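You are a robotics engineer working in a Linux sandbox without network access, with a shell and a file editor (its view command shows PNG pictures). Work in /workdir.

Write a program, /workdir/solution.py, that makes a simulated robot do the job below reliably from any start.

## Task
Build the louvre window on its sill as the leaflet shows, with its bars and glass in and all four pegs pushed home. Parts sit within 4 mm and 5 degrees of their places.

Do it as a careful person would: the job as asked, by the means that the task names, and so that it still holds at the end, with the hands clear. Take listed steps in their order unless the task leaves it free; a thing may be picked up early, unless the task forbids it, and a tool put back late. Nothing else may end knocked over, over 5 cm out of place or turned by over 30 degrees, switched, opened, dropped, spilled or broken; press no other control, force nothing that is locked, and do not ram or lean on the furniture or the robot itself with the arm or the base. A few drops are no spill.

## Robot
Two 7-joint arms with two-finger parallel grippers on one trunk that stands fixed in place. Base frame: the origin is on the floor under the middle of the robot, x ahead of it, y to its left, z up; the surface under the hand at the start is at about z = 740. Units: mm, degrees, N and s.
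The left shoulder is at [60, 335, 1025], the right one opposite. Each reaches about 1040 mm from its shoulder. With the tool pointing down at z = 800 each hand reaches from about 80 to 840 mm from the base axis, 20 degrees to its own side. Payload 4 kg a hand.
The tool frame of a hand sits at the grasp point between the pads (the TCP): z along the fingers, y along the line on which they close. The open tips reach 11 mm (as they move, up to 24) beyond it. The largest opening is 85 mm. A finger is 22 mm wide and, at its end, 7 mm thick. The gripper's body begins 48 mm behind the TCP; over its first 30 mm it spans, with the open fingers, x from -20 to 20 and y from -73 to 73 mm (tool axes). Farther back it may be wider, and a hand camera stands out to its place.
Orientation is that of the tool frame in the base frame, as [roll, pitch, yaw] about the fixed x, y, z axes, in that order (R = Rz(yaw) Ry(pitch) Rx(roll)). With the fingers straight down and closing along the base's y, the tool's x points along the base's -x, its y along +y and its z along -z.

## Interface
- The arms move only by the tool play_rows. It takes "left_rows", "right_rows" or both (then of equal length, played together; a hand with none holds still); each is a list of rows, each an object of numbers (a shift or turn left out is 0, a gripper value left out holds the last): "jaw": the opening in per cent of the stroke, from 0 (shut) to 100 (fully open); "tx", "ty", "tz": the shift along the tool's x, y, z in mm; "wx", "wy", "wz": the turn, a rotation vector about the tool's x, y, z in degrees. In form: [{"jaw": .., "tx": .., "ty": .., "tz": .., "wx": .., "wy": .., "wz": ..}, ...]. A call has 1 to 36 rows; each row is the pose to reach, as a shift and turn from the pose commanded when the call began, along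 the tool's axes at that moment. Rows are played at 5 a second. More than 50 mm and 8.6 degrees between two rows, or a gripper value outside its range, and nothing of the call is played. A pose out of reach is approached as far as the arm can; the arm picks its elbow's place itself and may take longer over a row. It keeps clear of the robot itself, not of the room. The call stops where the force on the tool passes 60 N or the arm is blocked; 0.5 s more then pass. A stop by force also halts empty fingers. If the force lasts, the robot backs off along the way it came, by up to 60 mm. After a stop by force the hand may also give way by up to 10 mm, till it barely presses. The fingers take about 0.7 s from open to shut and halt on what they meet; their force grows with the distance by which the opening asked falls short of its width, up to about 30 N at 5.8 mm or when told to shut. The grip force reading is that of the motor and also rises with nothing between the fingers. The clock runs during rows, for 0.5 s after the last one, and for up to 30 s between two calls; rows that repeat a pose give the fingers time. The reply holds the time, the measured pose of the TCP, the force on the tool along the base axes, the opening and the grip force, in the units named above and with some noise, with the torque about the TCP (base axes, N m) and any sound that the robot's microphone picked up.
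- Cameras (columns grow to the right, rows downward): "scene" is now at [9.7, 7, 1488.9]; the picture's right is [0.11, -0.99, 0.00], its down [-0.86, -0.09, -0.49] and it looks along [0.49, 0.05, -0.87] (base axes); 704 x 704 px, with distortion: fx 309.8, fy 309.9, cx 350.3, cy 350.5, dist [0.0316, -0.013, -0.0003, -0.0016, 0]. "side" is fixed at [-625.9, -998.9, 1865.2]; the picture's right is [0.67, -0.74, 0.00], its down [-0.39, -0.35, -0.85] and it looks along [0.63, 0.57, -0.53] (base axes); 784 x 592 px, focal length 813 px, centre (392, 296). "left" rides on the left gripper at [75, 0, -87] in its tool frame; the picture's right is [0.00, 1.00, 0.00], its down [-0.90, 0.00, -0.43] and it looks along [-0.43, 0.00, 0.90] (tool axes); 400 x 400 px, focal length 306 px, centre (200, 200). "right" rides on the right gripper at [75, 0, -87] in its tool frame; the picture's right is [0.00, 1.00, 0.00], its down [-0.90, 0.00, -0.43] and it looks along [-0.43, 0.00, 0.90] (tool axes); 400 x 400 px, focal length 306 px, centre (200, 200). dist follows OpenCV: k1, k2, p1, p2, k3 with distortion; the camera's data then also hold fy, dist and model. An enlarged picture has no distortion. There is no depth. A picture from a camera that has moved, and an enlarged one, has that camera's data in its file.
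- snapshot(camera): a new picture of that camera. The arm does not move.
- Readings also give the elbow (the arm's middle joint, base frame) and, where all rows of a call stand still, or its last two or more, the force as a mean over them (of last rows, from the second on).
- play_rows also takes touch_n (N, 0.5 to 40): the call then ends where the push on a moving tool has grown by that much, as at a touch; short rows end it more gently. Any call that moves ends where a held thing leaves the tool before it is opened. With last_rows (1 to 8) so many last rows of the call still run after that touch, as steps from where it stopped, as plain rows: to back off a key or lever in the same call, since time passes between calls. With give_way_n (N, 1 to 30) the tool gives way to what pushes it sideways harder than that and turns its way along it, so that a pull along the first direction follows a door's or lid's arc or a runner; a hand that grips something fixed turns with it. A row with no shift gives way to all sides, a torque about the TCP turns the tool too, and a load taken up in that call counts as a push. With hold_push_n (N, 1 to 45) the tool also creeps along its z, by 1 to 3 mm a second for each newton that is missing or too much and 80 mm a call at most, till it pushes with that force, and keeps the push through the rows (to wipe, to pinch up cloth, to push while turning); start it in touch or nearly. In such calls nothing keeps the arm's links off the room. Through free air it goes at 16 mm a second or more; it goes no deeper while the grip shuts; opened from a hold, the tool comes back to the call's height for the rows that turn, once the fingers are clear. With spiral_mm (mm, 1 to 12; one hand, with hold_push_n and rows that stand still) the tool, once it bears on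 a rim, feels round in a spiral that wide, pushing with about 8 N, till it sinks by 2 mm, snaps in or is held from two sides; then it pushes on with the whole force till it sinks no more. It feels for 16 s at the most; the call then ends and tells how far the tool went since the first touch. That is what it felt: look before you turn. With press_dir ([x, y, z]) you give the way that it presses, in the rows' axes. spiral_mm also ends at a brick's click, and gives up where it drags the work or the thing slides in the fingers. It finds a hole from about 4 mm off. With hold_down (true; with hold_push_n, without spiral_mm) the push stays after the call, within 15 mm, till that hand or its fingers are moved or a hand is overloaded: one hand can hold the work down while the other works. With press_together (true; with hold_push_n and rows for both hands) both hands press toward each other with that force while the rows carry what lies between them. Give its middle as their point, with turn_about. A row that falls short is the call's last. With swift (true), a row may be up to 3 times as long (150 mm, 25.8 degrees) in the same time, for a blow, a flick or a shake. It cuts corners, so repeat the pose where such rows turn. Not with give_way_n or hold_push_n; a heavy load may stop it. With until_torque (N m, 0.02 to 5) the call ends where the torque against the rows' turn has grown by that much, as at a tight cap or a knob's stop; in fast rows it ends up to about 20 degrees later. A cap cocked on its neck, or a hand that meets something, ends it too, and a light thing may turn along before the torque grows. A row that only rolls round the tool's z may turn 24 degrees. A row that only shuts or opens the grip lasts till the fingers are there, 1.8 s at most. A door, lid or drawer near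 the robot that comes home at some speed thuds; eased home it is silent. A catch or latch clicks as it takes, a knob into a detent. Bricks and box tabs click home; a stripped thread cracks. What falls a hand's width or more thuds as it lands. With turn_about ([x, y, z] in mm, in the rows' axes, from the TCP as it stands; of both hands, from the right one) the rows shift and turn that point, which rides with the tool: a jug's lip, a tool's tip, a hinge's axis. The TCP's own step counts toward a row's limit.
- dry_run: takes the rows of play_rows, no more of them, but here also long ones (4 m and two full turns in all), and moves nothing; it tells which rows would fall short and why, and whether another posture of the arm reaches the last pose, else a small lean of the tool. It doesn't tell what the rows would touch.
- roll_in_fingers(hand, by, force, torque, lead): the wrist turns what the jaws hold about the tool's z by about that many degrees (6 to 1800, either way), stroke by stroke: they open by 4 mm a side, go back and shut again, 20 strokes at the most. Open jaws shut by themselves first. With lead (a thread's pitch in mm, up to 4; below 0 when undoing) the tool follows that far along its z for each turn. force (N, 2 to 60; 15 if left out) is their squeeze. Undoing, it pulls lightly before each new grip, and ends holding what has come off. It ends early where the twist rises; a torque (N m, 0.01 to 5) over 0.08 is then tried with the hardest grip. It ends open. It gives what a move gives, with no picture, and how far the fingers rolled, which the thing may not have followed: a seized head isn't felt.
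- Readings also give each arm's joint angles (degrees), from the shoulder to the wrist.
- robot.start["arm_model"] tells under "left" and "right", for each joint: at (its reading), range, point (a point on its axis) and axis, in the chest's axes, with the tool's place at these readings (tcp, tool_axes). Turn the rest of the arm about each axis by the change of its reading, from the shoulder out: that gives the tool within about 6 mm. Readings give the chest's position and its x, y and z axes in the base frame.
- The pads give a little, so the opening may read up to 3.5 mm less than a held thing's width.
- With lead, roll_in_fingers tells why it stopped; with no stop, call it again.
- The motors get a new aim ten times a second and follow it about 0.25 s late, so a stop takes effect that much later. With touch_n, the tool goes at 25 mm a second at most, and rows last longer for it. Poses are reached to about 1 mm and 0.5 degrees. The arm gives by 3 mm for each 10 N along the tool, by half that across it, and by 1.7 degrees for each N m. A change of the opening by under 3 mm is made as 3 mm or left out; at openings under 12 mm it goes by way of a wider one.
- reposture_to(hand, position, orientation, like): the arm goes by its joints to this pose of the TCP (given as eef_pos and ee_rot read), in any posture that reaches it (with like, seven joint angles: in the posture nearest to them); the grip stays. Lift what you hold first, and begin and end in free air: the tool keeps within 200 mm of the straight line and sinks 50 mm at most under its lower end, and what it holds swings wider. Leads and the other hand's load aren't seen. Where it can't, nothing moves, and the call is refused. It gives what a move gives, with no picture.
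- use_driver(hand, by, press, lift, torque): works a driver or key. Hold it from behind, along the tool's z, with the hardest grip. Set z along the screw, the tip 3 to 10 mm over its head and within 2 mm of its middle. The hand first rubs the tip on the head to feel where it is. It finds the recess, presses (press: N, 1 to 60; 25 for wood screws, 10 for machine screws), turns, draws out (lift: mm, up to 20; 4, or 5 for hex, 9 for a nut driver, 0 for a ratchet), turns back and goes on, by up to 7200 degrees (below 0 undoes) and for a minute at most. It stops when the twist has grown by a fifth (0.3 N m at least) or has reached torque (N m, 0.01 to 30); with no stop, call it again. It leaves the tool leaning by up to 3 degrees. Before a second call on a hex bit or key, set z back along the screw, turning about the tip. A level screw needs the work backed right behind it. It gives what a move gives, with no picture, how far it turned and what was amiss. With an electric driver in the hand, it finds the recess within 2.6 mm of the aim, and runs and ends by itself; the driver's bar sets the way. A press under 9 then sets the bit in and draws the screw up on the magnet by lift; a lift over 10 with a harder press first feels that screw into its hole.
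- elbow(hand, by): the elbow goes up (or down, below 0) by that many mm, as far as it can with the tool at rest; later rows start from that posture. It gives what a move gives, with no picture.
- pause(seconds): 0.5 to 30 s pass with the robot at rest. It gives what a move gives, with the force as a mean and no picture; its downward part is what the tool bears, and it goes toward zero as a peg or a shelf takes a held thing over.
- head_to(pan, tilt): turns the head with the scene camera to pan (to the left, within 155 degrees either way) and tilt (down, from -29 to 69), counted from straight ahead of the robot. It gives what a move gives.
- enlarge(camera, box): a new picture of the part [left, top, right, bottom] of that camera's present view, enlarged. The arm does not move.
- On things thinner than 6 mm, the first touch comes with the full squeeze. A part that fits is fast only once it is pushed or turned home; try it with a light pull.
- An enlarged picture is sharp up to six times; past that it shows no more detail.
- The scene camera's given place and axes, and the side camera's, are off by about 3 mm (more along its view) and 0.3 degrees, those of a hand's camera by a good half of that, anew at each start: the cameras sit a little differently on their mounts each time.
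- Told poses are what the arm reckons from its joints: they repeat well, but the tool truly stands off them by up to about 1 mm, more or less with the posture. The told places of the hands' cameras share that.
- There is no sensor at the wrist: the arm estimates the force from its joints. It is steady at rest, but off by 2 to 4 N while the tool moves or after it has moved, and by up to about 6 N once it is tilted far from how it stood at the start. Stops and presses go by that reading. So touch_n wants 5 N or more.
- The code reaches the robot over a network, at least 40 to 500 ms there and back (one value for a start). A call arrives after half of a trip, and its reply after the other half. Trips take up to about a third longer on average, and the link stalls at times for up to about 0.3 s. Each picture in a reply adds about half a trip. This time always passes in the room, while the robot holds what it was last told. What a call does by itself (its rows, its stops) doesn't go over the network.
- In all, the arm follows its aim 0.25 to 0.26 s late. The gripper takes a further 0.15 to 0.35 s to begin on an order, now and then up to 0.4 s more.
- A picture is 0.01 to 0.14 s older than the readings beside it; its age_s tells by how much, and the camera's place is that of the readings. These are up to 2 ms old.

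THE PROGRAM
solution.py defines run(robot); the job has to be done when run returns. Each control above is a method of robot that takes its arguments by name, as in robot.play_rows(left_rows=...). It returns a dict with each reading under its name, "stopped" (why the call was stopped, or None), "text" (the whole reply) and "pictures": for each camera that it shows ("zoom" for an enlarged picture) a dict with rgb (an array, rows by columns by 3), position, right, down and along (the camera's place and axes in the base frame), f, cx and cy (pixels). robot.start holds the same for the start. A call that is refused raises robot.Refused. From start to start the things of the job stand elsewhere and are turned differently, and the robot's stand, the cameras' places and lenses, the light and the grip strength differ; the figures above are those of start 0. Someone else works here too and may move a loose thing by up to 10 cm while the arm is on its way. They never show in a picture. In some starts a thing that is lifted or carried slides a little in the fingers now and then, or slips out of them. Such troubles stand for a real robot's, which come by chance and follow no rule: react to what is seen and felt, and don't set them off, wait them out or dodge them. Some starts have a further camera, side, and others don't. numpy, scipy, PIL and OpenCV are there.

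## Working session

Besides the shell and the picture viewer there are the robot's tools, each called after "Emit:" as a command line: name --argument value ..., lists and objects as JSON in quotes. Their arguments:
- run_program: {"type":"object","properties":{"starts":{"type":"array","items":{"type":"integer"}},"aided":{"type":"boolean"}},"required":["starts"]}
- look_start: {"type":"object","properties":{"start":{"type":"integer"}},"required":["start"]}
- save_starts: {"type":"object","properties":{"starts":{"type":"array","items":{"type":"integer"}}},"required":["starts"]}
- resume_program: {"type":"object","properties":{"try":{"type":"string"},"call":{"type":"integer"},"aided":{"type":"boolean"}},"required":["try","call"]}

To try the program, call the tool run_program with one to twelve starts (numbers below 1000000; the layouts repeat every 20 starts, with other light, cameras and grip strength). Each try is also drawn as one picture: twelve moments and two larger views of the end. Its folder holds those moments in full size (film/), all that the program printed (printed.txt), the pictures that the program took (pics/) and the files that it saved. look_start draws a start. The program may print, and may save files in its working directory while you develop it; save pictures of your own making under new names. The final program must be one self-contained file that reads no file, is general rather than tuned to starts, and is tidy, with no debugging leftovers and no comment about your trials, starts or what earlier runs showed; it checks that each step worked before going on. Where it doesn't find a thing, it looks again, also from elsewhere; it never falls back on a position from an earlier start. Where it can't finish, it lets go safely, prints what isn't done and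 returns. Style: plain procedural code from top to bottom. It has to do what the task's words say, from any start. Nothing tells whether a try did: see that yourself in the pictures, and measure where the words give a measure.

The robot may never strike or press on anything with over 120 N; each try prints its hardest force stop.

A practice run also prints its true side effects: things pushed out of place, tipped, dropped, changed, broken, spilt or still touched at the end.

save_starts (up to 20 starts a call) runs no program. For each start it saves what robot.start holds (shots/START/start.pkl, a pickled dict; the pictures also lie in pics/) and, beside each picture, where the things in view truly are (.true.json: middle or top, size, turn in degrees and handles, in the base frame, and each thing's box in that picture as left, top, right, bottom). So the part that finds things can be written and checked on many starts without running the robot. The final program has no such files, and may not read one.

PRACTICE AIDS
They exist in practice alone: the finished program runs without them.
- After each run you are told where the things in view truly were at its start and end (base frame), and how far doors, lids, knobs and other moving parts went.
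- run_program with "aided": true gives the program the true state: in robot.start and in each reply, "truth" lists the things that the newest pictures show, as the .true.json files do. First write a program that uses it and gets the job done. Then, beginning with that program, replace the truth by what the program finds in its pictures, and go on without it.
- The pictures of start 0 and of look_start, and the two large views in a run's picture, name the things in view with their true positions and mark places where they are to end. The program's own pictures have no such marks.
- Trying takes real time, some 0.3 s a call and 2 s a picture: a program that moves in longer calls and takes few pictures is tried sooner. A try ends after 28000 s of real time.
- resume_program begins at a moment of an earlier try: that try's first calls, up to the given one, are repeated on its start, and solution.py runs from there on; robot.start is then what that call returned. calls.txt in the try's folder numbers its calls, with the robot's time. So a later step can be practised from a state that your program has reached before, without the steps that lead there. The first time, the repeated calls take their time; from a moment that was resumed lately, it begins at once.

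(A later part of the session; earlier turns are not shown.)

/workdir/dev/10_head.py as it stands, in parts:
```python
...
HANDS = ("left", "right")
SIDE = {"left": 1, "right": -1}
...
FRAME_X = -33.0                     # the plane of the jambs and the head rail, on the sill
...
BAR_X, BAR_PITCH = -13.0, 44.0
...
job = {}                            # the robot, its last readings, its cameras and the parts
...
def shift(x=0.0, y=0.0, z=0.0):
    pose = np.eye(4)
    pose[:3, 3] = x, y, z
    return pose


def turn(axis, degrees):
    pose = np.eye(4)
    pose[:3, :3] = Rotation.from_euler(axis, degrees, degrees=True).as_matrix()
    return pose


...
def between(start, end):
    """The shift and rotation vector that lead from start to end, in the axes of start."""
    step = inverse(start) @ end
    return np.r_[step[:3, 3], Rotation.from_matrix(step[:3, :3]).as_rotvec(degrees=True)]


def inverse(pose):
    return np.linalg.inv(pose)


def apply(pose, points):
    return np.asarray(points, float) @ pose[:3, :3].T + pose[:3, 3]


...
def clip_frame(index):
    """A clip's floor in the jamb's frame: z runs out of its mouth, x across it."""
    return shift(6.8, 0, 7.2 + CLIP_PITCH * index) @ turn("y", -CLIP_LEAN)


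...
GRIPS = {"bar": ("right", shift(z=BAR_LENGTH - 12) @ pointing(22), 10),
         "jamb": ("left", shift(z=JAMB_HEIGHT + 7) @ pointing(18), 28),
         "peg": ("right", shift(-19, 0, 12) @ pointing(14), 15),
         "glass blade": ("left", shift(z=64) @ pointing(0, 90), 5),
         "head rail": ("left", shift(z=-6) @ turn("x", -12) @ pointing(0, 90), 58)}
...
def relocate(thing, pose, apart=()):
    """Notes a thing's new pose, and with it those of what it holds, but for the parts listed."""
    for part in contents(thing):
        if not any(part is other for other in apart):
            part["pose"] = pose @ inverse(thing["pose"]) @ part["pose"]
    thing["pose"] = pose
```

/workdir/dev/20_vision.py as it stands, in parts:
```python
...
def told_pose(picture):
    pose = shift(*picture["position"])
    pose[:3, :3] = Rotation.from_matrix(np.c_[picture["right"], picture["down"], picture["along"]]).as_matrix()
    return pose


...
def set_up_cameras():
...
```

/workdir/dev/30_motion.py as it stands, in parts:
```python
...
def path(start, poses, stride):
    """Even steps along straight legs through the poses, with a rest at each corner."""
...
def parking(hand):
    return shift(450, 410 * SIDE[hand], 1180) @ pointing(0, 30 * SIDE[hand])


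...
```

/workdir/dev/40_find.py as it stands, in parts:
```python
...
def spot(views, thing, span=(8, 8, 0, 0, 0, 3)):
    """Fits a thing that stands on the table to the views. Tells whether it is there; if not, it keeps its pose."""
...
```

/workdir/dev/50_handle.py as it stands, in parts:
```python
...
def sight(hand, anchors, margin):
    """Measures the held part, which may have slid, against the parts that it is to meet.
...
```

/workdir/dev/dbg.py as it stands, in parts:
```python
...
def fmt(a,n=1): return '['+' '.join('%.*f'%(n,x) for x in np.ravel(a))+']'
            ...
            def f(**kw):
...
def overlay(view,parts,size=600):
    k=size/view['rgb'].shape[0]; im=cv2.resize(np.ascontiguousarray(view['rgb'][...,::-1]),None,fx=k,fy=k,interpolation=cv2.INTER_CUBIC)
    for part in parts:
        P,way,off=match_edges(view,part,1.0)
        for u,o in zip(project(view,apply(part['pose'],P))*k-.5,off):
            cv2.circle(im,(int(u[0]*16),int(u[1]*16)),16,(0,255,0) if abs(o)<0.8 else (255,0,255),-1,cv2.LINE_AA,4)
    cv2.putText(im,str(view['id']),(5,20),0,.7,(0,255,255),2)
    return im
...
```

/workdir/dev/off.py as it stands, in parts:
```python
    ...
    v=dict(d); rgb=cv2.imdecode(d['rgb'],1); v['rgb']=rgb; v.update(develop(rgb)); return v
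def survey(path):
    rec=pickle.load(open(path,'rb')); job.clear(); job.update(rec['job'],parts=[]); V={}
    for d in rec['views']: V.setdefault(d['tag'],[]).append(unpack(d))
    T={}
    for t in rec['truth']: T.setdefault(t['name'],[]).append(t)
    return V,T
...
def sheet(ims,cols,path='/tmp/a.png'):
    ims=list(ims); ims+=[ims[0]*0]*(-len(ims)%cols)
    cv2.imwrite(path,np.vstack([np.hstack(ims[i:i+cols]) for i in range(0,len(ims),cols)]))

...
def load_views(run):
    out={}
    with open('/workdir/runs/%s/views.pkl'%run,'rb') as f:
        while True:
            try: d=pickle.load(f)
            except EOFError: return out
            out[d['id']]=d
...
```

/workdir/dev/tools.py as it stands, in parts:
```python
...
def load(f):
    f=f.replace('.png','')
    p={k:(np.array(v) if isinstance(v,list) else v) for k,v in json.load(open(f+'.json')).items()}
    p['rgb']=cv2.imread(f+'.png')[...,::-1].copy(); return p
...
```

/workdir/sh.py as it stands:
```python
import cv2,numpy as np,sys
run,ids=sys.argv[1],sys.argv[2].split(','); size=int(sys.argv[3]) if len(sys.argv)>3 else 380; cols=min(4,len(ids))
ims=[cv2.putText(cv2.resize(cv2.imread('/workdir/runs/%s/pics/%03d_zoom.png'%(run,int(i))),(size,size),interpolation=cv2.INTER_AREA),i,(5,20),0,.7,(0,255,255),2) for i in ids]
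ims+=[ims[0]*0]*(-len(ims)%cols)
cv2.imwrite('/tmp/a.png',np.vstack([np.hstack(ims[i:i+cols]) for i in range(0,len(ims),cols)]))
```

View /tmp/a.png

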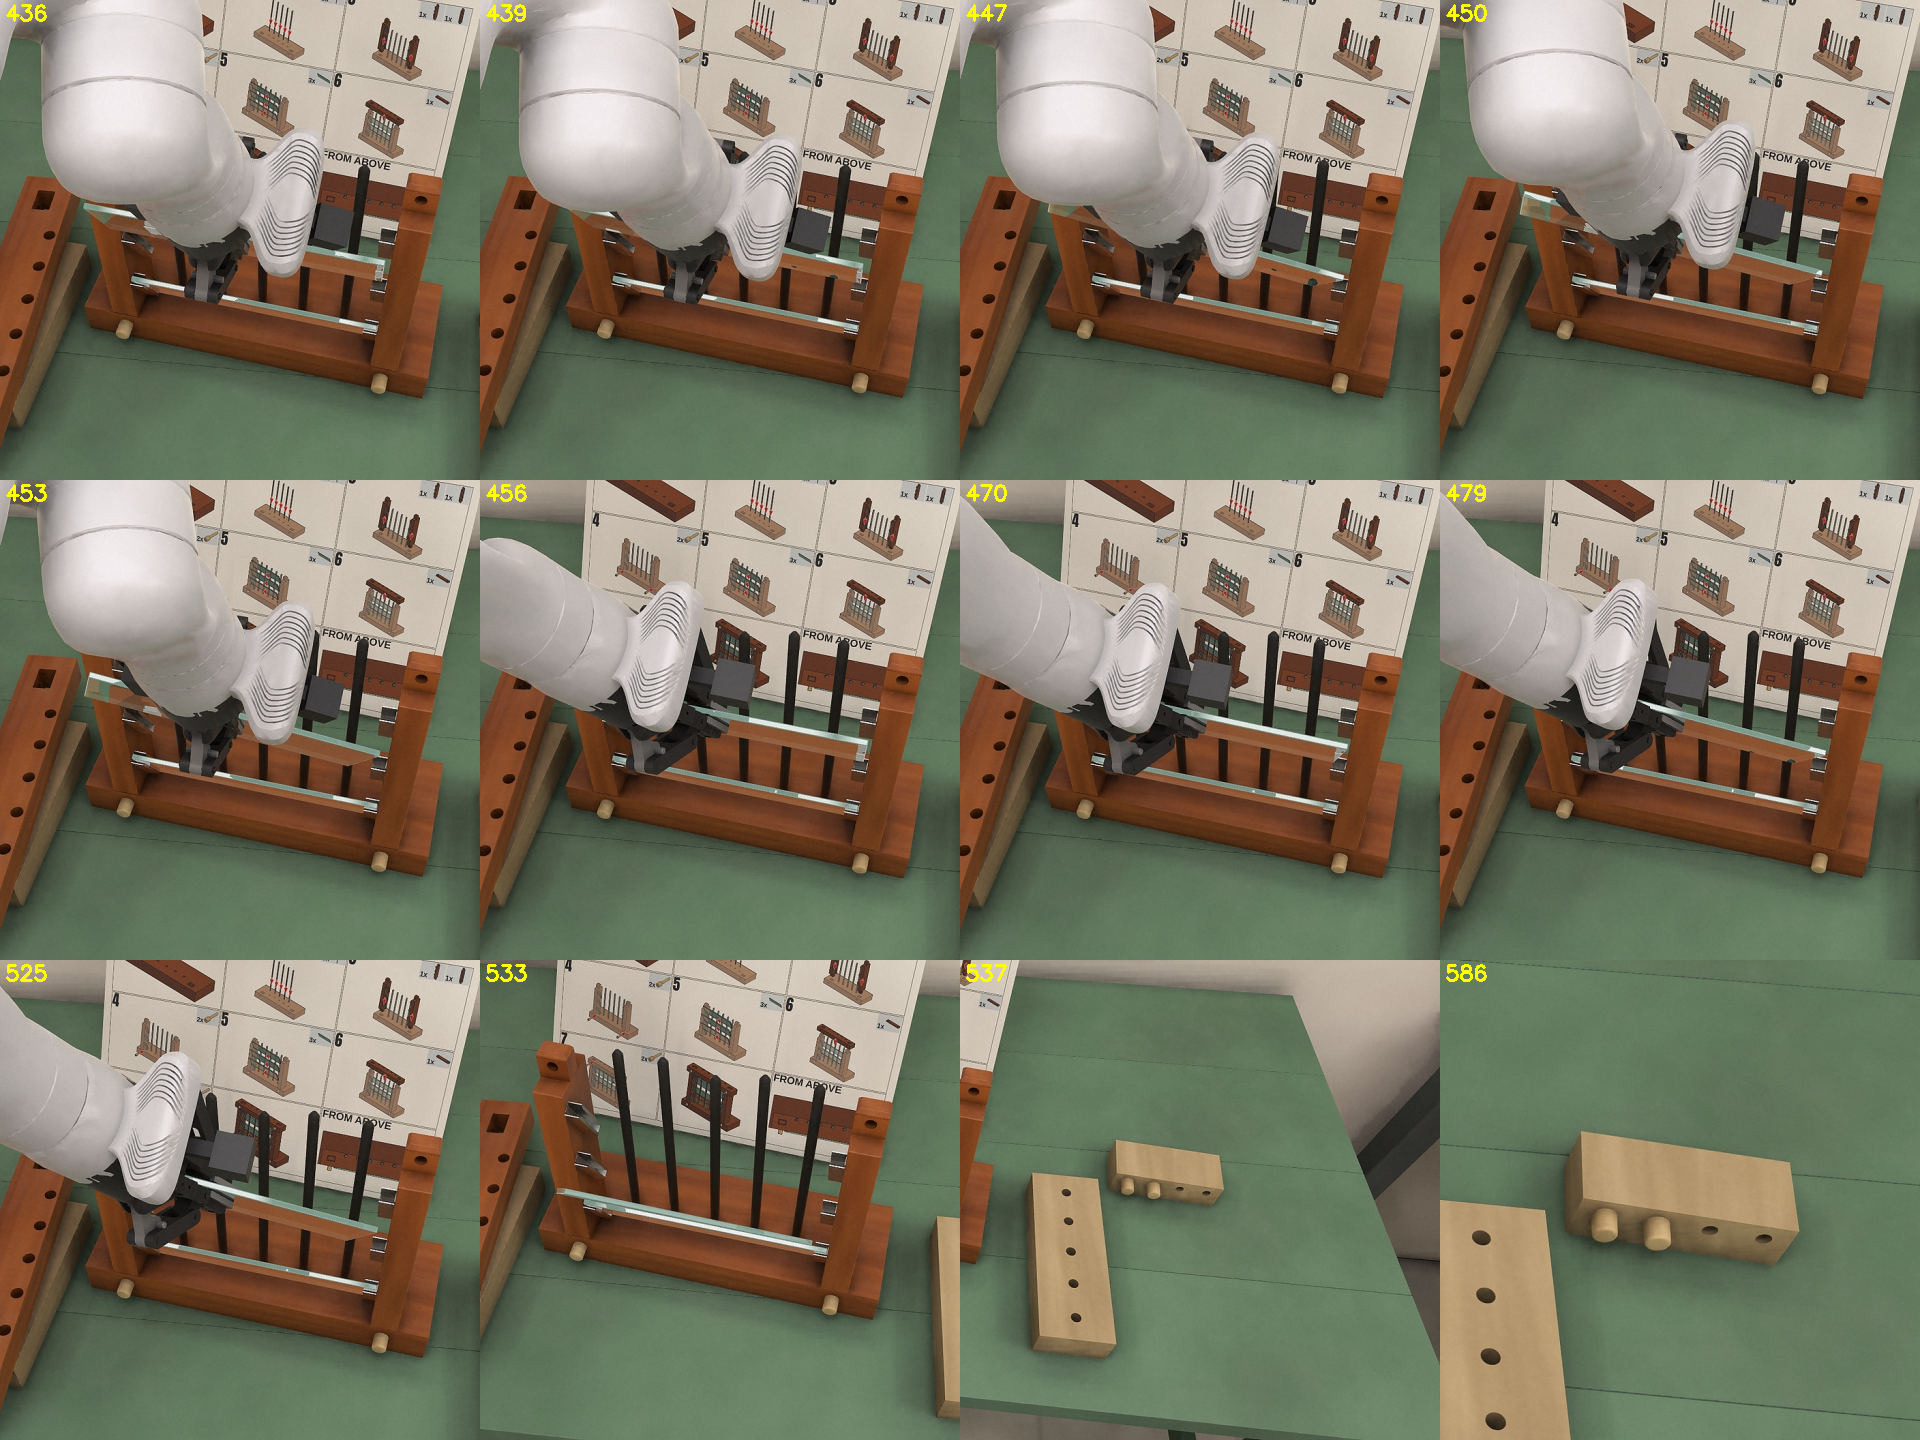

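```bash
cd /workdir; python sh.py 089_start155 413,435,438,446,410,432,414,436 480; grep -h -A6 "SAVE glass" runs/08[08]_*/log.txt runs/07[89]_*/log.txt | grep " sight " | awk '{gsub(/[][]/,""); if (($5>3||$5<-3||$7>3||$7<-3||$9>2||$9<-2)) print}' | cut -c1-130
```

```text
368 sight 367, 368 -0.7 -0.1 7.5 0.1 -0.0 0.0 held 0.99 1.00 0.99 anchors 0.92 0.97 0.10 0.86 0.27 0.87 '-0.1 -0.9 -0.2', '-0.4 -0
418 sight 417, 418 -2.2 -0.2 7.1 -0.4 0.2 -0.1 held 0.99 1.00 0.99 anchors 0.75 0.84 0.00 0.86 0.25 0.80 '-0.1 -0.1 0.2', '-0.1 0.
454 sight 453, 454 -3.1 -0.7 8.4 -0.3 -0.2 -0.1 held 0.98 1.00 0.97 anchors 0.87 0.73 0.10 0.94 0.27 0.64 '0.8 -0.1 0.5', '-0.1 0.
419 sight 418, 419 0.5 0.2 7.2 0.0 -0.2 -0.1 held 0.99 1.00 0.98 anchors 0.91 0.96 0.30 0.85 0.28 0.52 '0.2 -0.9 0.2', '-0.2 -0.2 
391 sight 390, 391 0.5 -0.2 3.4 -0.0 -0.2 -0.0 held 0.97 1.00 0.96 anchors 0.83 0.81 0.00 0.81 0.29 0.78 '0.2 -0.7 -0.4', '-0.1 0.
351 sight 350, 351 -1.2 -1.2 34.1 0.6 -0.8 -0.0 held 0.68 1.00 1.00 1.00 anchors 0.89 0.94 0.10 0.84 0.26 0.83 '0.2 -0.6 0.2', '-0
392 sight 391, 392 1.0 0.1 3.1 -0.0 -0.5 -0.1 held 1.00 1.00 1.00 anchors 0.75 0.90 0.33 0.79 0.60 0.80 '-0.3 -0.5 -0.0', '-0.1 0.
413 sight 412, 413 1.0 0.3 5.5 0.0 -0.2 -0.2 held 1.00 1.00 1.00 anchors 0.55 0.87 0.41 0.82 0.47 0.77 '-0.1 -0.5 -0.0', '-0.2 0.3
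383 sight 382, 383 0.0 0.2 3.2 -0.1 0.2 0.1 held 1.00 1.00 1.00 anchors 0.80 0.86 0.20 0.77 0.27 0.83 '0.2 -0.3 0.6', '-0.1 -0.1 -
376 sight 375, 376 -1.3 -0.1 3.8 -0.0 0.3 0.1 held 1.00 1.00 1.00 anchors 0.88 0.83 0.20 0.66 0.55 0.83 '-0.3 -0.2 -0.2', '-0.1 0.
398 sight 397, 398 -1.4 -0.4 8.0 -0.4 0.1 -0.2 held 0.99 1.00 0.99 anchors 0.64 0.87 0.39 0.62 0.53 0.84 '-0.0 0.1 -0.2', '-0.2 0.
464 sight 463, 464 -0.9 -0.3 4.5 -0.1 0.1 0.2 held 0.98 0.97 1.00 anchors 0.72 0.85 0.11 0.62 0.20 0.83 '-0.4 0.0 0.0', '-0.4 -0.1
381 sight 380, 381 2.2 0.1 3.8 0.0 0.1 0.0 held 1.00 1.00 1.00 anchors 0.82 0.93 0.27 0.66 0.05 0.93 '-0.1 -0.7 0.1', '0.0 0.2 -0.
432 sight 431, 432 1.7 0.2 18.3 -0.0 0.3 -0.9 held 0.85 0.90 0.96 0.85 anchors 0.77 0.84 0.22 0.65 0.00 0.92 '0.0 -0.7 -0.1', '-0.
435 sight 434, 435 3.1 -0.0 0.3 0.0 -0.6 0.5 held 0.89 1.00 0.82 anchors 0.77 0.81 0.38 0.68 0.00 0.90 '-0.0 -0.3 0.2', '-0.2 -0.1
540 sight 539, 540 -9.9 3.3 0.0 -0.2 2.0 0.1 held 0.97 1.00 0.95 anchors 0.76 0.86 0.13 0.87 0.30 0.92 '-0.3 0.0 0.2', '-0.1 -0.3 
368 sight 367, 368 -1.6 -1.5 4.1 -0.4 -0.0 0.0 held 0.99 0.96 1.00 anchors 0.74 0.92 0.00 0.81 0.18 0.81 '0.5 0.1 0.8', '-0.3 0.1 
469 sight 468, 469 -0.2 -0.6 6.5 -0.3 0.3 -0.1 held 0.99 1.00 0.99 anchors 0.76 0.90 0.35 0.79 0.43 0.69 '0.2 -0.1 -0.1', '-0.6 -0
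357 sight 356, 357 -1.9 -0.4 5.3 -0.5 -0.2 -0.2 held 0.99 1.00 0.98 anchors 0.91 0.97 0.00 0.84 0.26 0.85 '-0.2 -0.0 0.4', '-0.1 0
377 sight 376, 377 -1.6 -0.2 13.2 -0.2 0.2 -0.0 held 0.90 1.00 0.86 anchors 0.88 0.89 0.00 0.86 0.18 0.62 '-0.0 0.1 0.3', '-0.4 0.
380 sight 379, 380 -0.4 -0.1 5.1 -0.2 0.2 0.0 held 0.99 1.00 0.99 anchors 0.83 0.83 0.15 0.85 0.29 0.69 '-0.1 -0.2 0.3', '-0.5 0.2
399 sight 398, 399 -1.8 -0.6 5.4 -0.5 -0.2 -0.2 held 1.00 1.00 1.00 anchors 0.58 0.74 0.10 0.86 0.30 0.61 '-0.0 0.3 0.1', '-0.4 0.
```

View /tmp/a.png

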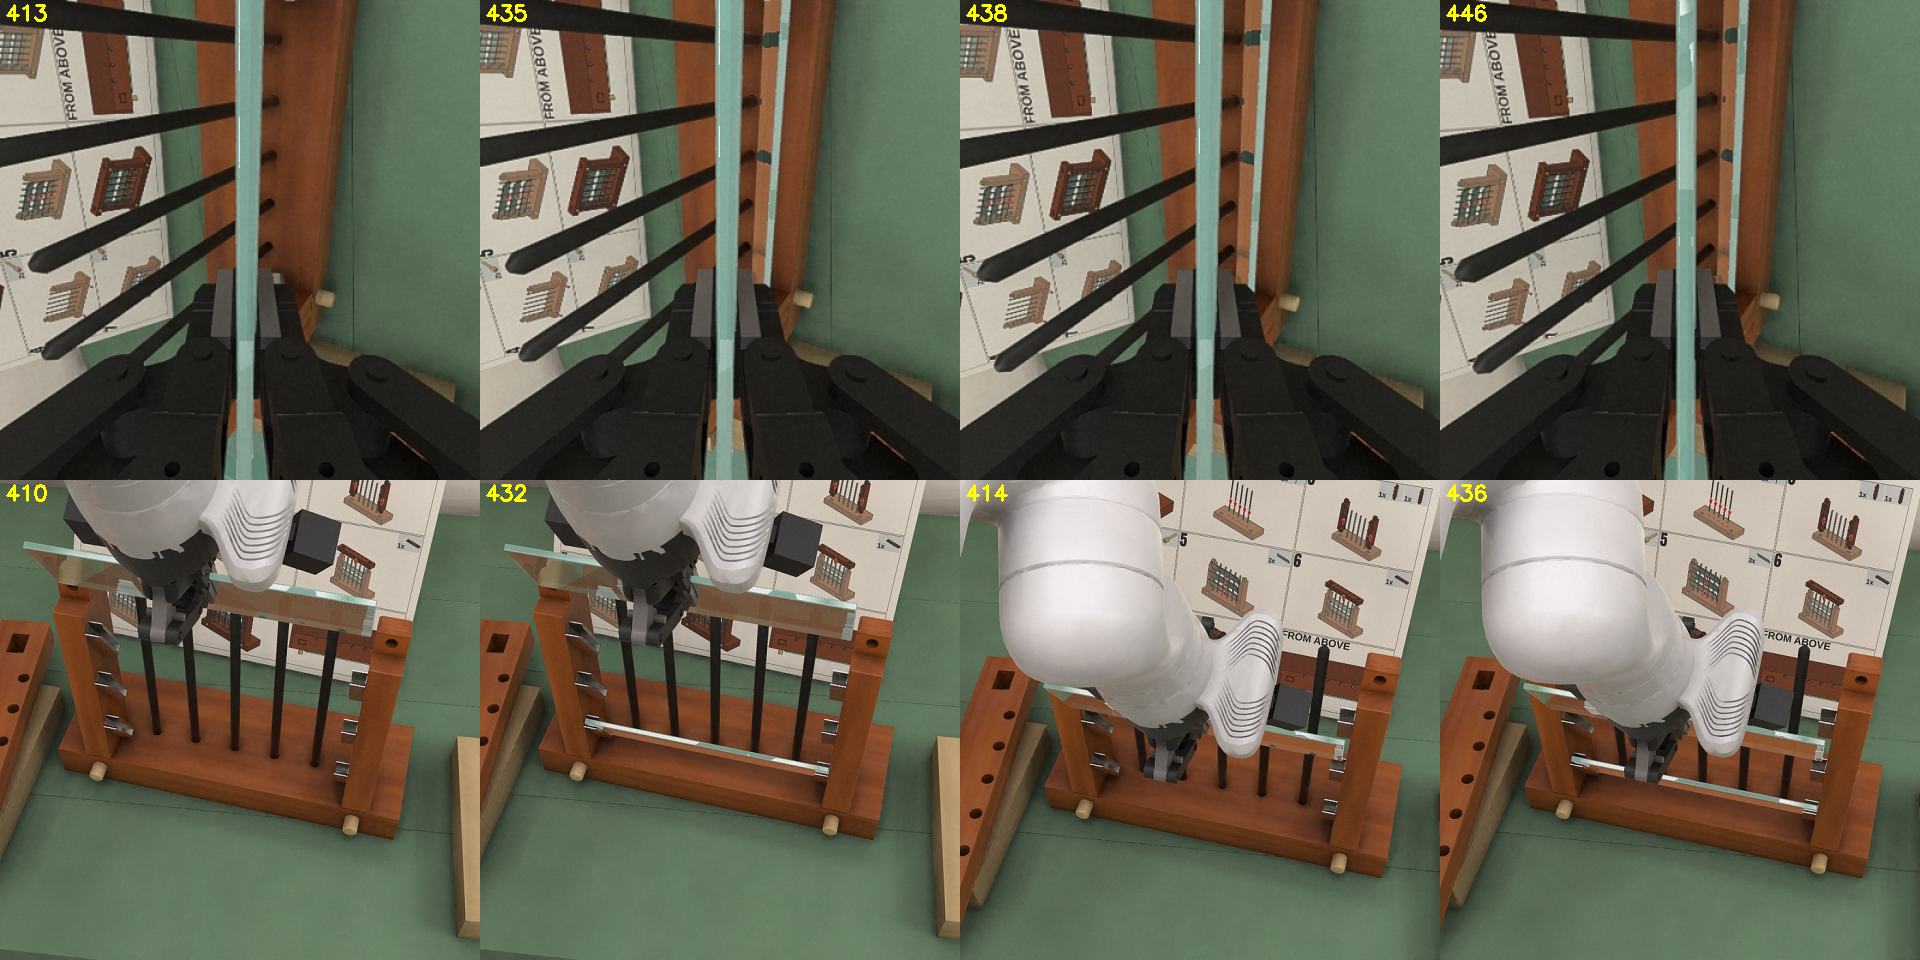

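```bash
cd /workdir; cat runs/089_start155/pics/435_zoom.json | head -c 700; echo; ls runs/089_start155/pics | head -12; ls shots | tr '\n' ' '; grep -A6 "SAVE glass_blade2_0" runs/080_start135/log.txt | cut -c1-250
```

```text
{"position": [401.9, 7.2, 1070.7], "right": [-0.8602, 0.1186, -0.4959], "down": [-0.0879, 0.9235, 0.3734], "along": [0.5023, 0.3648, -0.784], "f": 306.5, "cx": 200.0, "cy": 200.0, "age_s": 0.026}
000_left.json
000_left.png
000_right.json
000_right.png
000_scene.json
000_scene.png
000_side.json
000_side.png
005_zoom.json
005_zoom.png
006_zoom.json
006_zoom.png
0 1 10 11 12 13 14 15 16 17 18 19 2 3 4 5 6 7 8 9 380 ==== SAVE glass_blade2_0 call 380
382 spot rack of glass [382] [568.6 463.1 750.0][-0.00 0.00 -3.47] [-0.4 0.2 0.0 0.0 0.0 0.0] 1.00
384 grip glass blade [-0.1 -0.6 -0.1] [-26.8, 45.6, -20.6, 87.1, 19.1, 50.8, 3.3]
388 check 388 0.84 312 0.90
392 sight [391, 392] [0.3 -1.4 1.3 -0.1 0.5 0.0] held [0.90] [1.00 0.86] anchors [0.86 0.88 0.10 0.94 0.22 0.87] ['[0.9 -0.9 -0.1]', '[-0.0 0.2 -0.1]']
393 lined [0.15 -0.37 0.08] [0.17 -0.08 -0.07] [8.2, 19.1, -45.2, 112.8, 54.2, 42.7, 10.5]
393 in [0.20 -0.35 76.47 0.17 -0.08 -0.07] [0.8 -0.1 -0.4]
```

```bash
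cd /workdir; cat > dev/t39.py <<'E'
exec(open('/workdir/dev/off.py').read())
import json,os
run='/workdir/runs/089_start155/pics/'
def pic(n):
    d=json.load(open(run+n+'.json')); d['rgb']=cv2.imread(run+n+'.png')[...,::-1].copy(); return d
zs=sorted(f[:-5] for f in os.listdir(run) if f.endswith('zoom.json'))
class R:
    Refused=KeyError; q=list(zs)
    def enlarge(s,**k): s.n=s.q.pop(0); s.p=pic(s.n); return {'pictures':{'zoom':s.p}}
_look=look
def settool(h,T):
    job['last'][h+'_eef_pos']=T[:3,3]; job['last'][h+'_ee_rot']=Rotation.from_matrix(T[:3,:3]).as_euler('xyz',degrees=True); relocate(job[h],T)
def look(c,*a):
    v=_look(c,*a); v['id']=job['robot'].n[:3]; v['rgb']=job['robot'].p['rgb']; return v
def move(h,*p,**k): settool(h,p[-1])
def park():
    for h in HANDS: settool(h,parking(h)); job['last'][h+'_elbow']=[146,443*SIDE[h],1421]
if not os.path.exists('/tmp/j155.pkl'):
    st=pickle.load(open('/workdir/shots/15/start.pkl','rb'))
    job.update(robot=R(),last=dict(st),parts=[],random=np.random.default_rng(0)); set_up_cameras()
    survey(); job['last'].pop('pictures'); pickle.dump({k:v for k,v in job.items() if k!='robot'},open('/tmp/j155.pkl','wb'))
    print([(c,np.round(st['pictures'][c]['position'],1),pic('000_'+c)['position']) for c in('left','right')])
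E
python dev/t39.py | tail -16 | cut -c1-200
```

```text
Traceback (most recent call last):
  File "/workdir/dev/t39.py", line 21, in <module>
    survey(); job['last'].pop('pictures'); pickle.dump({k:v for k,v in job.items() if k!='robot'},open('/tmp/j155.pkl','wb'))
    ~~~~~~^^
TypeError: survey() missing 1 required positional argument: 'path'
```

```bash
cd /workdir; sed -i 's/^def survey(path)/def survey_old(path)/' dev/off.py; python dev/t39.py | tail -18 | cut -c1-200
```

```text
spot bar rack ['009'] [479.4 -216.8 780.0][-0.00 -0.00 -0.76] [-40.6 3.2 0.0 -0.0 -0.0 -0.8] 0.95
spot bar rack ['011'] [479.4 -216.8 780.0][-0.00 -0.00 -0.74] [0.1 -0.0 0.0 0.0 -0.0 0.0] 0.99
spot peg block ['012'] [625.8 -349.9 777.0][-0.00 -0.00 -5.25] [105.8 -9.9 0.0 -0.0 -0.0 -5.3] 0.84
spot peg block ['013'] [625.9 -350.0 777.0][-0.00 -0.00 -5.33] [0.1 -0.1 0.0 -0.0 -0.0 -0.1] 0.97
spot jamb stand ['014'] [506.9 322.4 780.0][0.00 0.00 -6.00] [-13.1 22.4 -0.0 0.0 0.0 -6.0] 0.92
spot jamb stand ['015'] [507.1 322.5 780.0][0.00 0.00 -6.02] [0.2 0.2 -0.0 0.0 0.0 -0.0] 0.99
mount scene [0.5 -0.3 2.6][-0.04 -0.04 -0.14]
mount left [-1.5 1.4 2.4][-0.14 0.13 -0.16]
mount right [-0.1 1.4 -0.9][-0.11 0.20 -0.03]
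sill [558.6 60.2 780.0][-0.00 0.00 -8.26] [1.00 0.78 0.89 0.86 0.89 0.81 0.88 0.76 1.00 0.45 1.00]
head rail [395.6 74.6 772.0][0.00 -0.00 7.79] [0.00 0.98 0.90 0.91 0.96 0.81 0.85 0.81 1.00 0.00 1.00]
bar rack [480.5 -216.1 780.0][-0.00 0.00 -0.61] [0.95 0.91 0.95 0.95 0.00 0.88 0.86 0.00 0.00 0.99 0.00]
peg block [626.5 -348.5 777.0][-0.00 -0.00 -5.16] [0.75 0.00 0.72 0.58 0.00 0.00 0.00 0.00 0.00 0.96 0.00]
jamb stand [506.4 321.6 780.0][0.00 -0.00 -5.89] [0.00 0.64 0.75 0.00 0.82 0.59 0.68 0.53 0.93 0.00 0.97]
agreement [0.84 0.94 0.83 0.83 1.00 1.00]
spot rack of glass ['038'] [568.7 463.3 750.0][-0.00 0.00 -3.42] [18.7 13.3 0.0 -0.0 0.0 -3.4] 0.95
spot rack of glass ['040'] [569.0 463.3 750.0][-0.00 0.00 -3.36] [0.3 0.1 -0.0 -0.0 0.0 0.1] 0.96
[('left', array([ 376.1,   88.8, 1170.1]), [377.4, 81.7, 1124.6]), ('right', array([ 386. , -288.7, 1138.4]), [309.9, -252.3, 1214.8])]
```

```bash
cd /workdir; cat > dev/t40.py <<'E'
exec(open('/workdir/dev/t39.py').read())
job.clear(); job.update(pickle.load(open('/tmp/j155.pkl','rb')),robot=R()); rb=job['robot']
sill=job['sill']; S=sill['pose']
for b,h in zip(job['bars'],range(-2,3)): b.update(holder=sill,pose=S@shift(BAR_X,h*44,-30))
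for j,y in zip(job['jambs'],(-139,139)): j.update(holder=sill,pose=S@shift(FRAME_X,y))
job['rail']['pose']=job['stand']['pose']@shift(z=32)@turn('z',-90)
job['blades'][0].update(holder=sill,pose=S@shift(FRAME_X)@clip_frame(0))
park(); rb.q=['424_zoom']; spot([look('scene')],sill)
bl=job['blades'][1]; seat=sill['pose']@shift(FRAME_X)@clip_frame(1)
V=load_views('080_start135')
def draw(vs,ps): IM.extend(overlay(v,ps[:1],700) for v in vs if v['camera']=='scene')
IM=[]
job['last']['left_width']=5
link=V[392]['arms'][10][0]; job['last']['left_elbow']=apply(link,(0,0,-V[392]['arms'][10][1][2]+39))
for k,(a,b) in enumerate([(435,436),(438,439),(446,447)]):
    T=told_pose(pic('%d_zoom'%a))@inverse(job['left']['on_tool']); settool('left',T)
    if k==0: bl.update(holder=job['left'],pose=T@inverse(GRIPS['glass blade'][1]))
    print('believed in the run',fmt(between(T,(seat@shift(z=99.5))@GRIPS['glass blade'][1])))
    rb.q=['%d_zoom'%a,'%d_zoom'%b]; print(sight('left',[sill,*job['jambs']],48), fmt(between(T,bl['pose']@GRIPS['glass blade'][1])))
sheet([i[200:550] for i in IM],2)
E
python dev/t40.py | cut -c1-200
```

```text
spot sill ['424'] [561.4 61.1 780.0][-0.00 0.00 -7.82] [2.6 1.3 -0.0 -0.0 -0.0 0.4] 0.82
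believed in the run [-0.5 0.3 0.1 0.3 -0.1 -0.1]
sight ['435', '436'] [-2.6 0.0 2.1 -0.1 0.1 -0.3] held [1.00] [1.00 1.00] anchors [0.81 0.77 0.00 0.94 0.18 0.85] ['[0.1 0.5 0.3]', '[0.1 0.2 -0.3]']
3.504845632013075 [-2.6 0.0 2.1 -0.1 0.1 -0.3]
believed in the run [1.5 0.1 -6.7 -0.2 -0.5 -1.0]
sight ['438', '439'] [0.2 -0.0 1.3 0.0 -0.2 0.0] held [0.95] [1.00 0.93] anchors [0.78 0.76 0.00 0.94 0.18 0.85] ['[-0.0 0.2 0.4]', '[0.0 0.2 -0.2]']
1.7610809289360545 [-2.4 0.0 3.3 -0.1 -0.1 -0.3]
believed in the run [3.1 0.8 -7.8 0.2 -0.5 -1.6]
sight ['446', '447'] [-3.2 -0.5 26.8 8.3 -5.8 -0.0] held [0.81 0.82 0.79 0.94] [1.00 0.90] anchors [0.79 0.78 0.00 0.93 0.38 0.90] ['[-0.2 0.5 0.3]', '[0.1 0.2 -0.1]']
41.192826923336774 [-5.9 -0.9 29.8 8.1 -5.9 -0.3]
```

View /tmp/a.png

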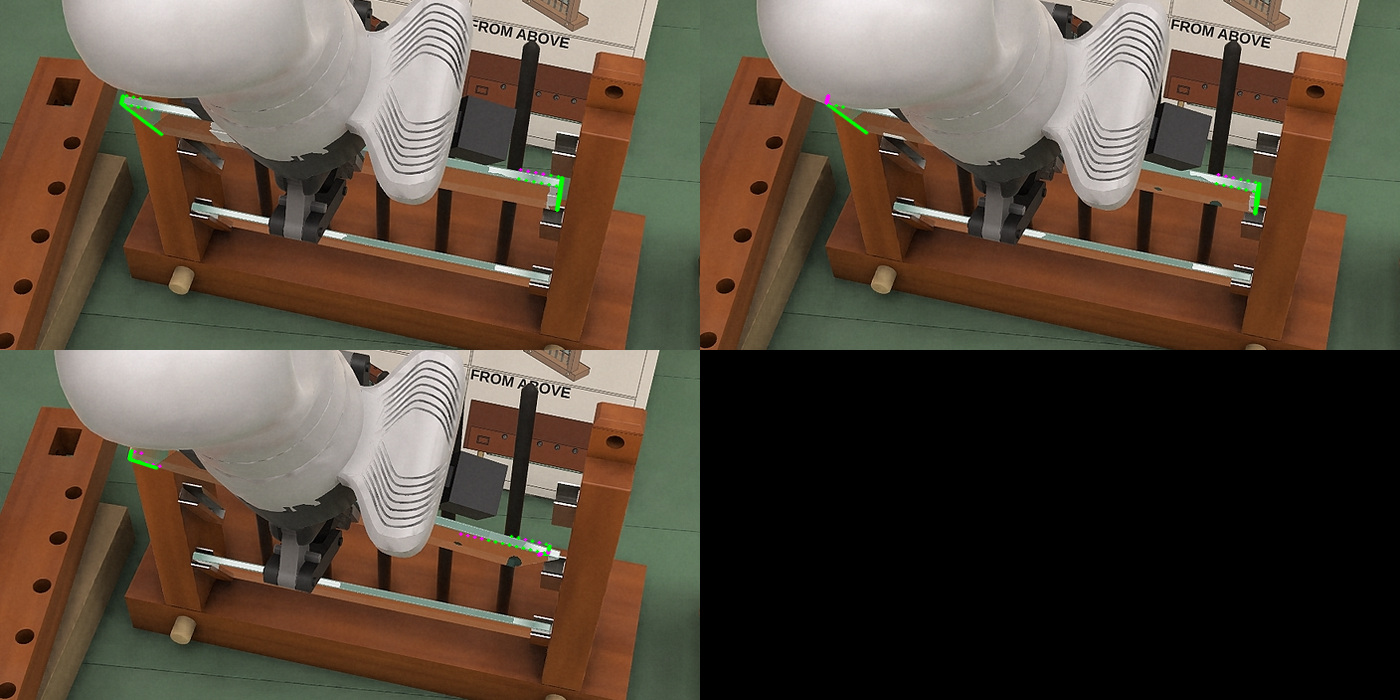

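```bash
cd /workdir; for k in 1 2 3; do echo "blade $k"; grep -h -A7 "SAVE glass_blade${k}_0" runs/088_*/log.txt runs/080_*/log.txt | grep " sight " | sed 's/anchors.*//' | cut -d' ' -f5- | paste - - | cut -c1-160; done; grep -h -A12 "SAVE glass_blade._0" runs/088_*/log.txt | grep " in \[" | awk '{gsub(/[][]/,""); if ($5<60) print $5}' | sort -n | tr '\n' ' '
```

```text
blade 1
[-0.4 0.2 0.4 0.3 0.2 0.1] held [0.99] [1.00 0.99] 	[0.2 0.2 -1.1 0.0 -0.5 0.1] held [0.97] [1.00 0.96] 
[-1.2 -1.2 34.1 0.6 -0.8 -0.0] held [0.68 1.00] [1.00 1.00] 	[0.1 0.3 0.0 -0.0 -0.2 0.0] held [1.00] [1.00 1.00] 
[-0.8 -0.6 2.2 -0.1 -0.3 -0.3] held [0.97] [1.00 0.96] 	[-0.6 -0.5 1.9 0.5 0.3 0.1] held [0.92] [1.00 0.88] 
[-0.0 -0.4 2.0 0.0 0.1 0.3] held [0.99] [1.00 0.99] 	[-0.0 -0.5 0.3 -0.0 -0.2 -0.2] held [0.97] [1.00 0.96] 
[-0.0 -0.6 1.5 -0.2 0.5 0.2] held [0.99] [1.00 0.99] 	[0.5 -1.2 0.9 -0.0 0.1 0.5] held [1.00] [1.00 0.99] 
[0.0 -0.6 2.8 0.1 -0.3 -0.0] held [0.98] [1.00 0.98] 	[-1.7 -0.2 1.9 -0.3 0.2 0.0] held [1.00] [1.00 1.00] 
[-1.5 0.2 0.9 -0.2 0.3 -0.1] held [0.99] [1.00 0.99] 	[-0.7 -0.1 7.5 0.1 -0.0 0.0] held [0.99] [1.00 0.99] 
[-1.3 0.8 0.7 -0.0 -0.4 -0.4] held [0.97] [1.00 0.96] 	[1.2 0.5 0.0 0.0 -0.1 0.1] held [0.98] [1.00 0.97] 
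[-1.7 -0.3 2.9 -0.3 0.1 -0.1] held [0.99] [1.00 0.99] 	[-2.7 -0.7 1.7 0.0 -0.1 0.1] held [0.97] [1.00 0.96] 
[-0.4 -1.0 1.5 -0.2 0.3 0.0] held [0.92] [1.00 0.89] 	[0.5 0.2 7.2 0.0 -0.2 -0.1] held [0.99] [1.00 0.98] 
[-1.0 -0.2 2.4 0.2 -0.0 0.2] held [0.97] [1.00 0.96] 	
blade 2
[-0.2 -0.3 0.7 -0.1 0.3 0.1] held [1.00] [1.00 1.00] 	[0.5 -0.2 3.4 -0.0 -0.2 -0.0] held [0.97] [1.00 0.96] 
[-0.8 -0.8 2.4 -0.0 0.0 0.0] held [0.97] [1.00 0.96] 	[-0.5 -1.0 1.9 -0.1 -0.3 -0.1] held [0.97] [1.00 0.96] 
[-0.1 -0.2 2.2 0.2 -0.4 0.1] held [0.97] [1.00 0.96] 	[0.4 -1.0 2.0 -0.1 0.0 0.4] held [0.99] [1.00 0.99] 
[-0.3 -0.5 0.6 0.0 -0.1 -0.1] held [0.97] [1.00 0.96] 	[0.1 0.2 1.5 -0.4 0.5 0.0] held [1.00] [1.00 1.00] 
[0.9 -0.7 0.6 -0.0 0.4 0.3] held [0.98] [1.00 0.97] 	[-0.2 -0.4 2.5 0.5 -0.3 0.2] held [0.98] [1.00 0.97] 
[-2.0 -0.5 1.9 -0.4 0.4 -0.3] held [0.99] [1.00 0.98] 	[-1.9 -0.1 2.7 -0.0 -0.5 -0.1] held [0.99] [1.00 0.99] 
[-0.4 -0.3 1.8 0.0 0.0 -0.0] held [0.98] [1.00 0.97] 	[-1.3 0.6 0.3 0.0 -0.1 0.0] held [0.97] [1.00 0.96] 
[1.2 0.6 -0.1 0.0 -0.1 0.1] held [0.98] [1.00 0.97] 	[-2.2 -0.2 7.1 -0.4 0.2 -0.1] held [0.99] [1.00 0.99] 
[-3.1 -0.7 8.4 -0.3 -0.2 -0.1] held [0.98] [1.00 0.97] 	[-0.2 -0.1 1.3 0.0 -0.1 0.1] held [0.96] [1.00 0.95] 
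[0.3 -1.4 1.3 -0.1 0.5 0.0] held [0.90] [1.00 0.86] 	[0.5 -0.6 1.0 -0.2 0.2 0.0] held [0.98] [1.00 0.98] 
[-1.1 -0.1 2.4 0.2 0.0 0.1] held [0.98] [1.00 0.97] 	
blade 3
[-0.5 0.5 0.8 -0.0 0.3 -0.0] held [0.97] [1.00 0.96] 	[0.3 0.8 -0.2 0.2 -0.5 0.0] held [1.00] [1.00 1.00] 
[-0.0 -0.5 1.5 -0.2 -0.1 0.0] held [1.00] [1.00 1.00] 	[-1.3 -0.6 2.5 0.0 -0.4 -0.1] held [0.99] [0.98 1.00] 
[-0.9 0.1 1.4 0.1 -0.4 -0.1] held [0.97] [1.00 0.95] 	[0.3 -0.6 1.9 -0.0 -0.1 0.4] held [0.99] [1.00 0.99] 
[-0.6 -0.6 0.1 0.0 -0.2 -0.3] held [1.00] [1.00 1.00] 	[-0.5 -0.7 0.8 -0.5 0.3 -0.2] held [1.00] [1.00 1.00] 
[0.6 -1.2 -0.3 -0.2 0.4 0.4] held [1.00] [1.00 1.00] 	[-0.5 -1.4 1.7 0.1 -0.3 0.1] held [0.98] [1.00 0.98] 
[-2.4 -0.9 1.4 -0.8 0.2 -0.1] held [0.99] [1.00 0.99] 	[-1.9 -0.3 0.7 -0.5 0.3 -0.2] held [1.00] [1.00 1.00] 
[-0.8 -0.2 1.5 0.0 -0.1 0.1] held [0.97] [1.00 0.96] 	[-1.4 0.6 0.8 0.0 -0.3 -0.0] held [0.99] [0.98 1.00] 
[0.9 0.8 0.1 0.1 -0.2 0.2] held [1.00] [1.00 1.00] 	[-1.5 -0.5 1.6 -0.3 -0.1 -0.1] held [1.00] [1.00 1.00] 
[-2.7 -0.3 0.7 -0.1 -0.3 -0.1] held [1.00] [1.00 1.00] 	[-0.2 -1.7 -0.1 -0.2 1.1 0.0] held [1.00] [1.00 1.00] 
[0.9 0.2 -0.1 -0.2 0.1 0.1] held [1.00] [1.00 1.00] 	[-1.9 -0.8 -0.3 0.0 0.3 0.1] held [1.00] [1.00 1.00] 
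-3.66 -3.50 -3.42 -3.34 -3.32 -3.32 -3.23 -3.21 -3.09 -3.06 -3.04 -3.03 -2.98 -2.83 -2.78 -2.61 -2.60 -2.53 -2.52 -2.40 -2.31 -2.16 -2.14 -1.99 -1.92 -1.72 -1.71 -1.37 -1.26 -1.25 -0.95 -0.89 0.29 1.69 1.88 54.75 
```

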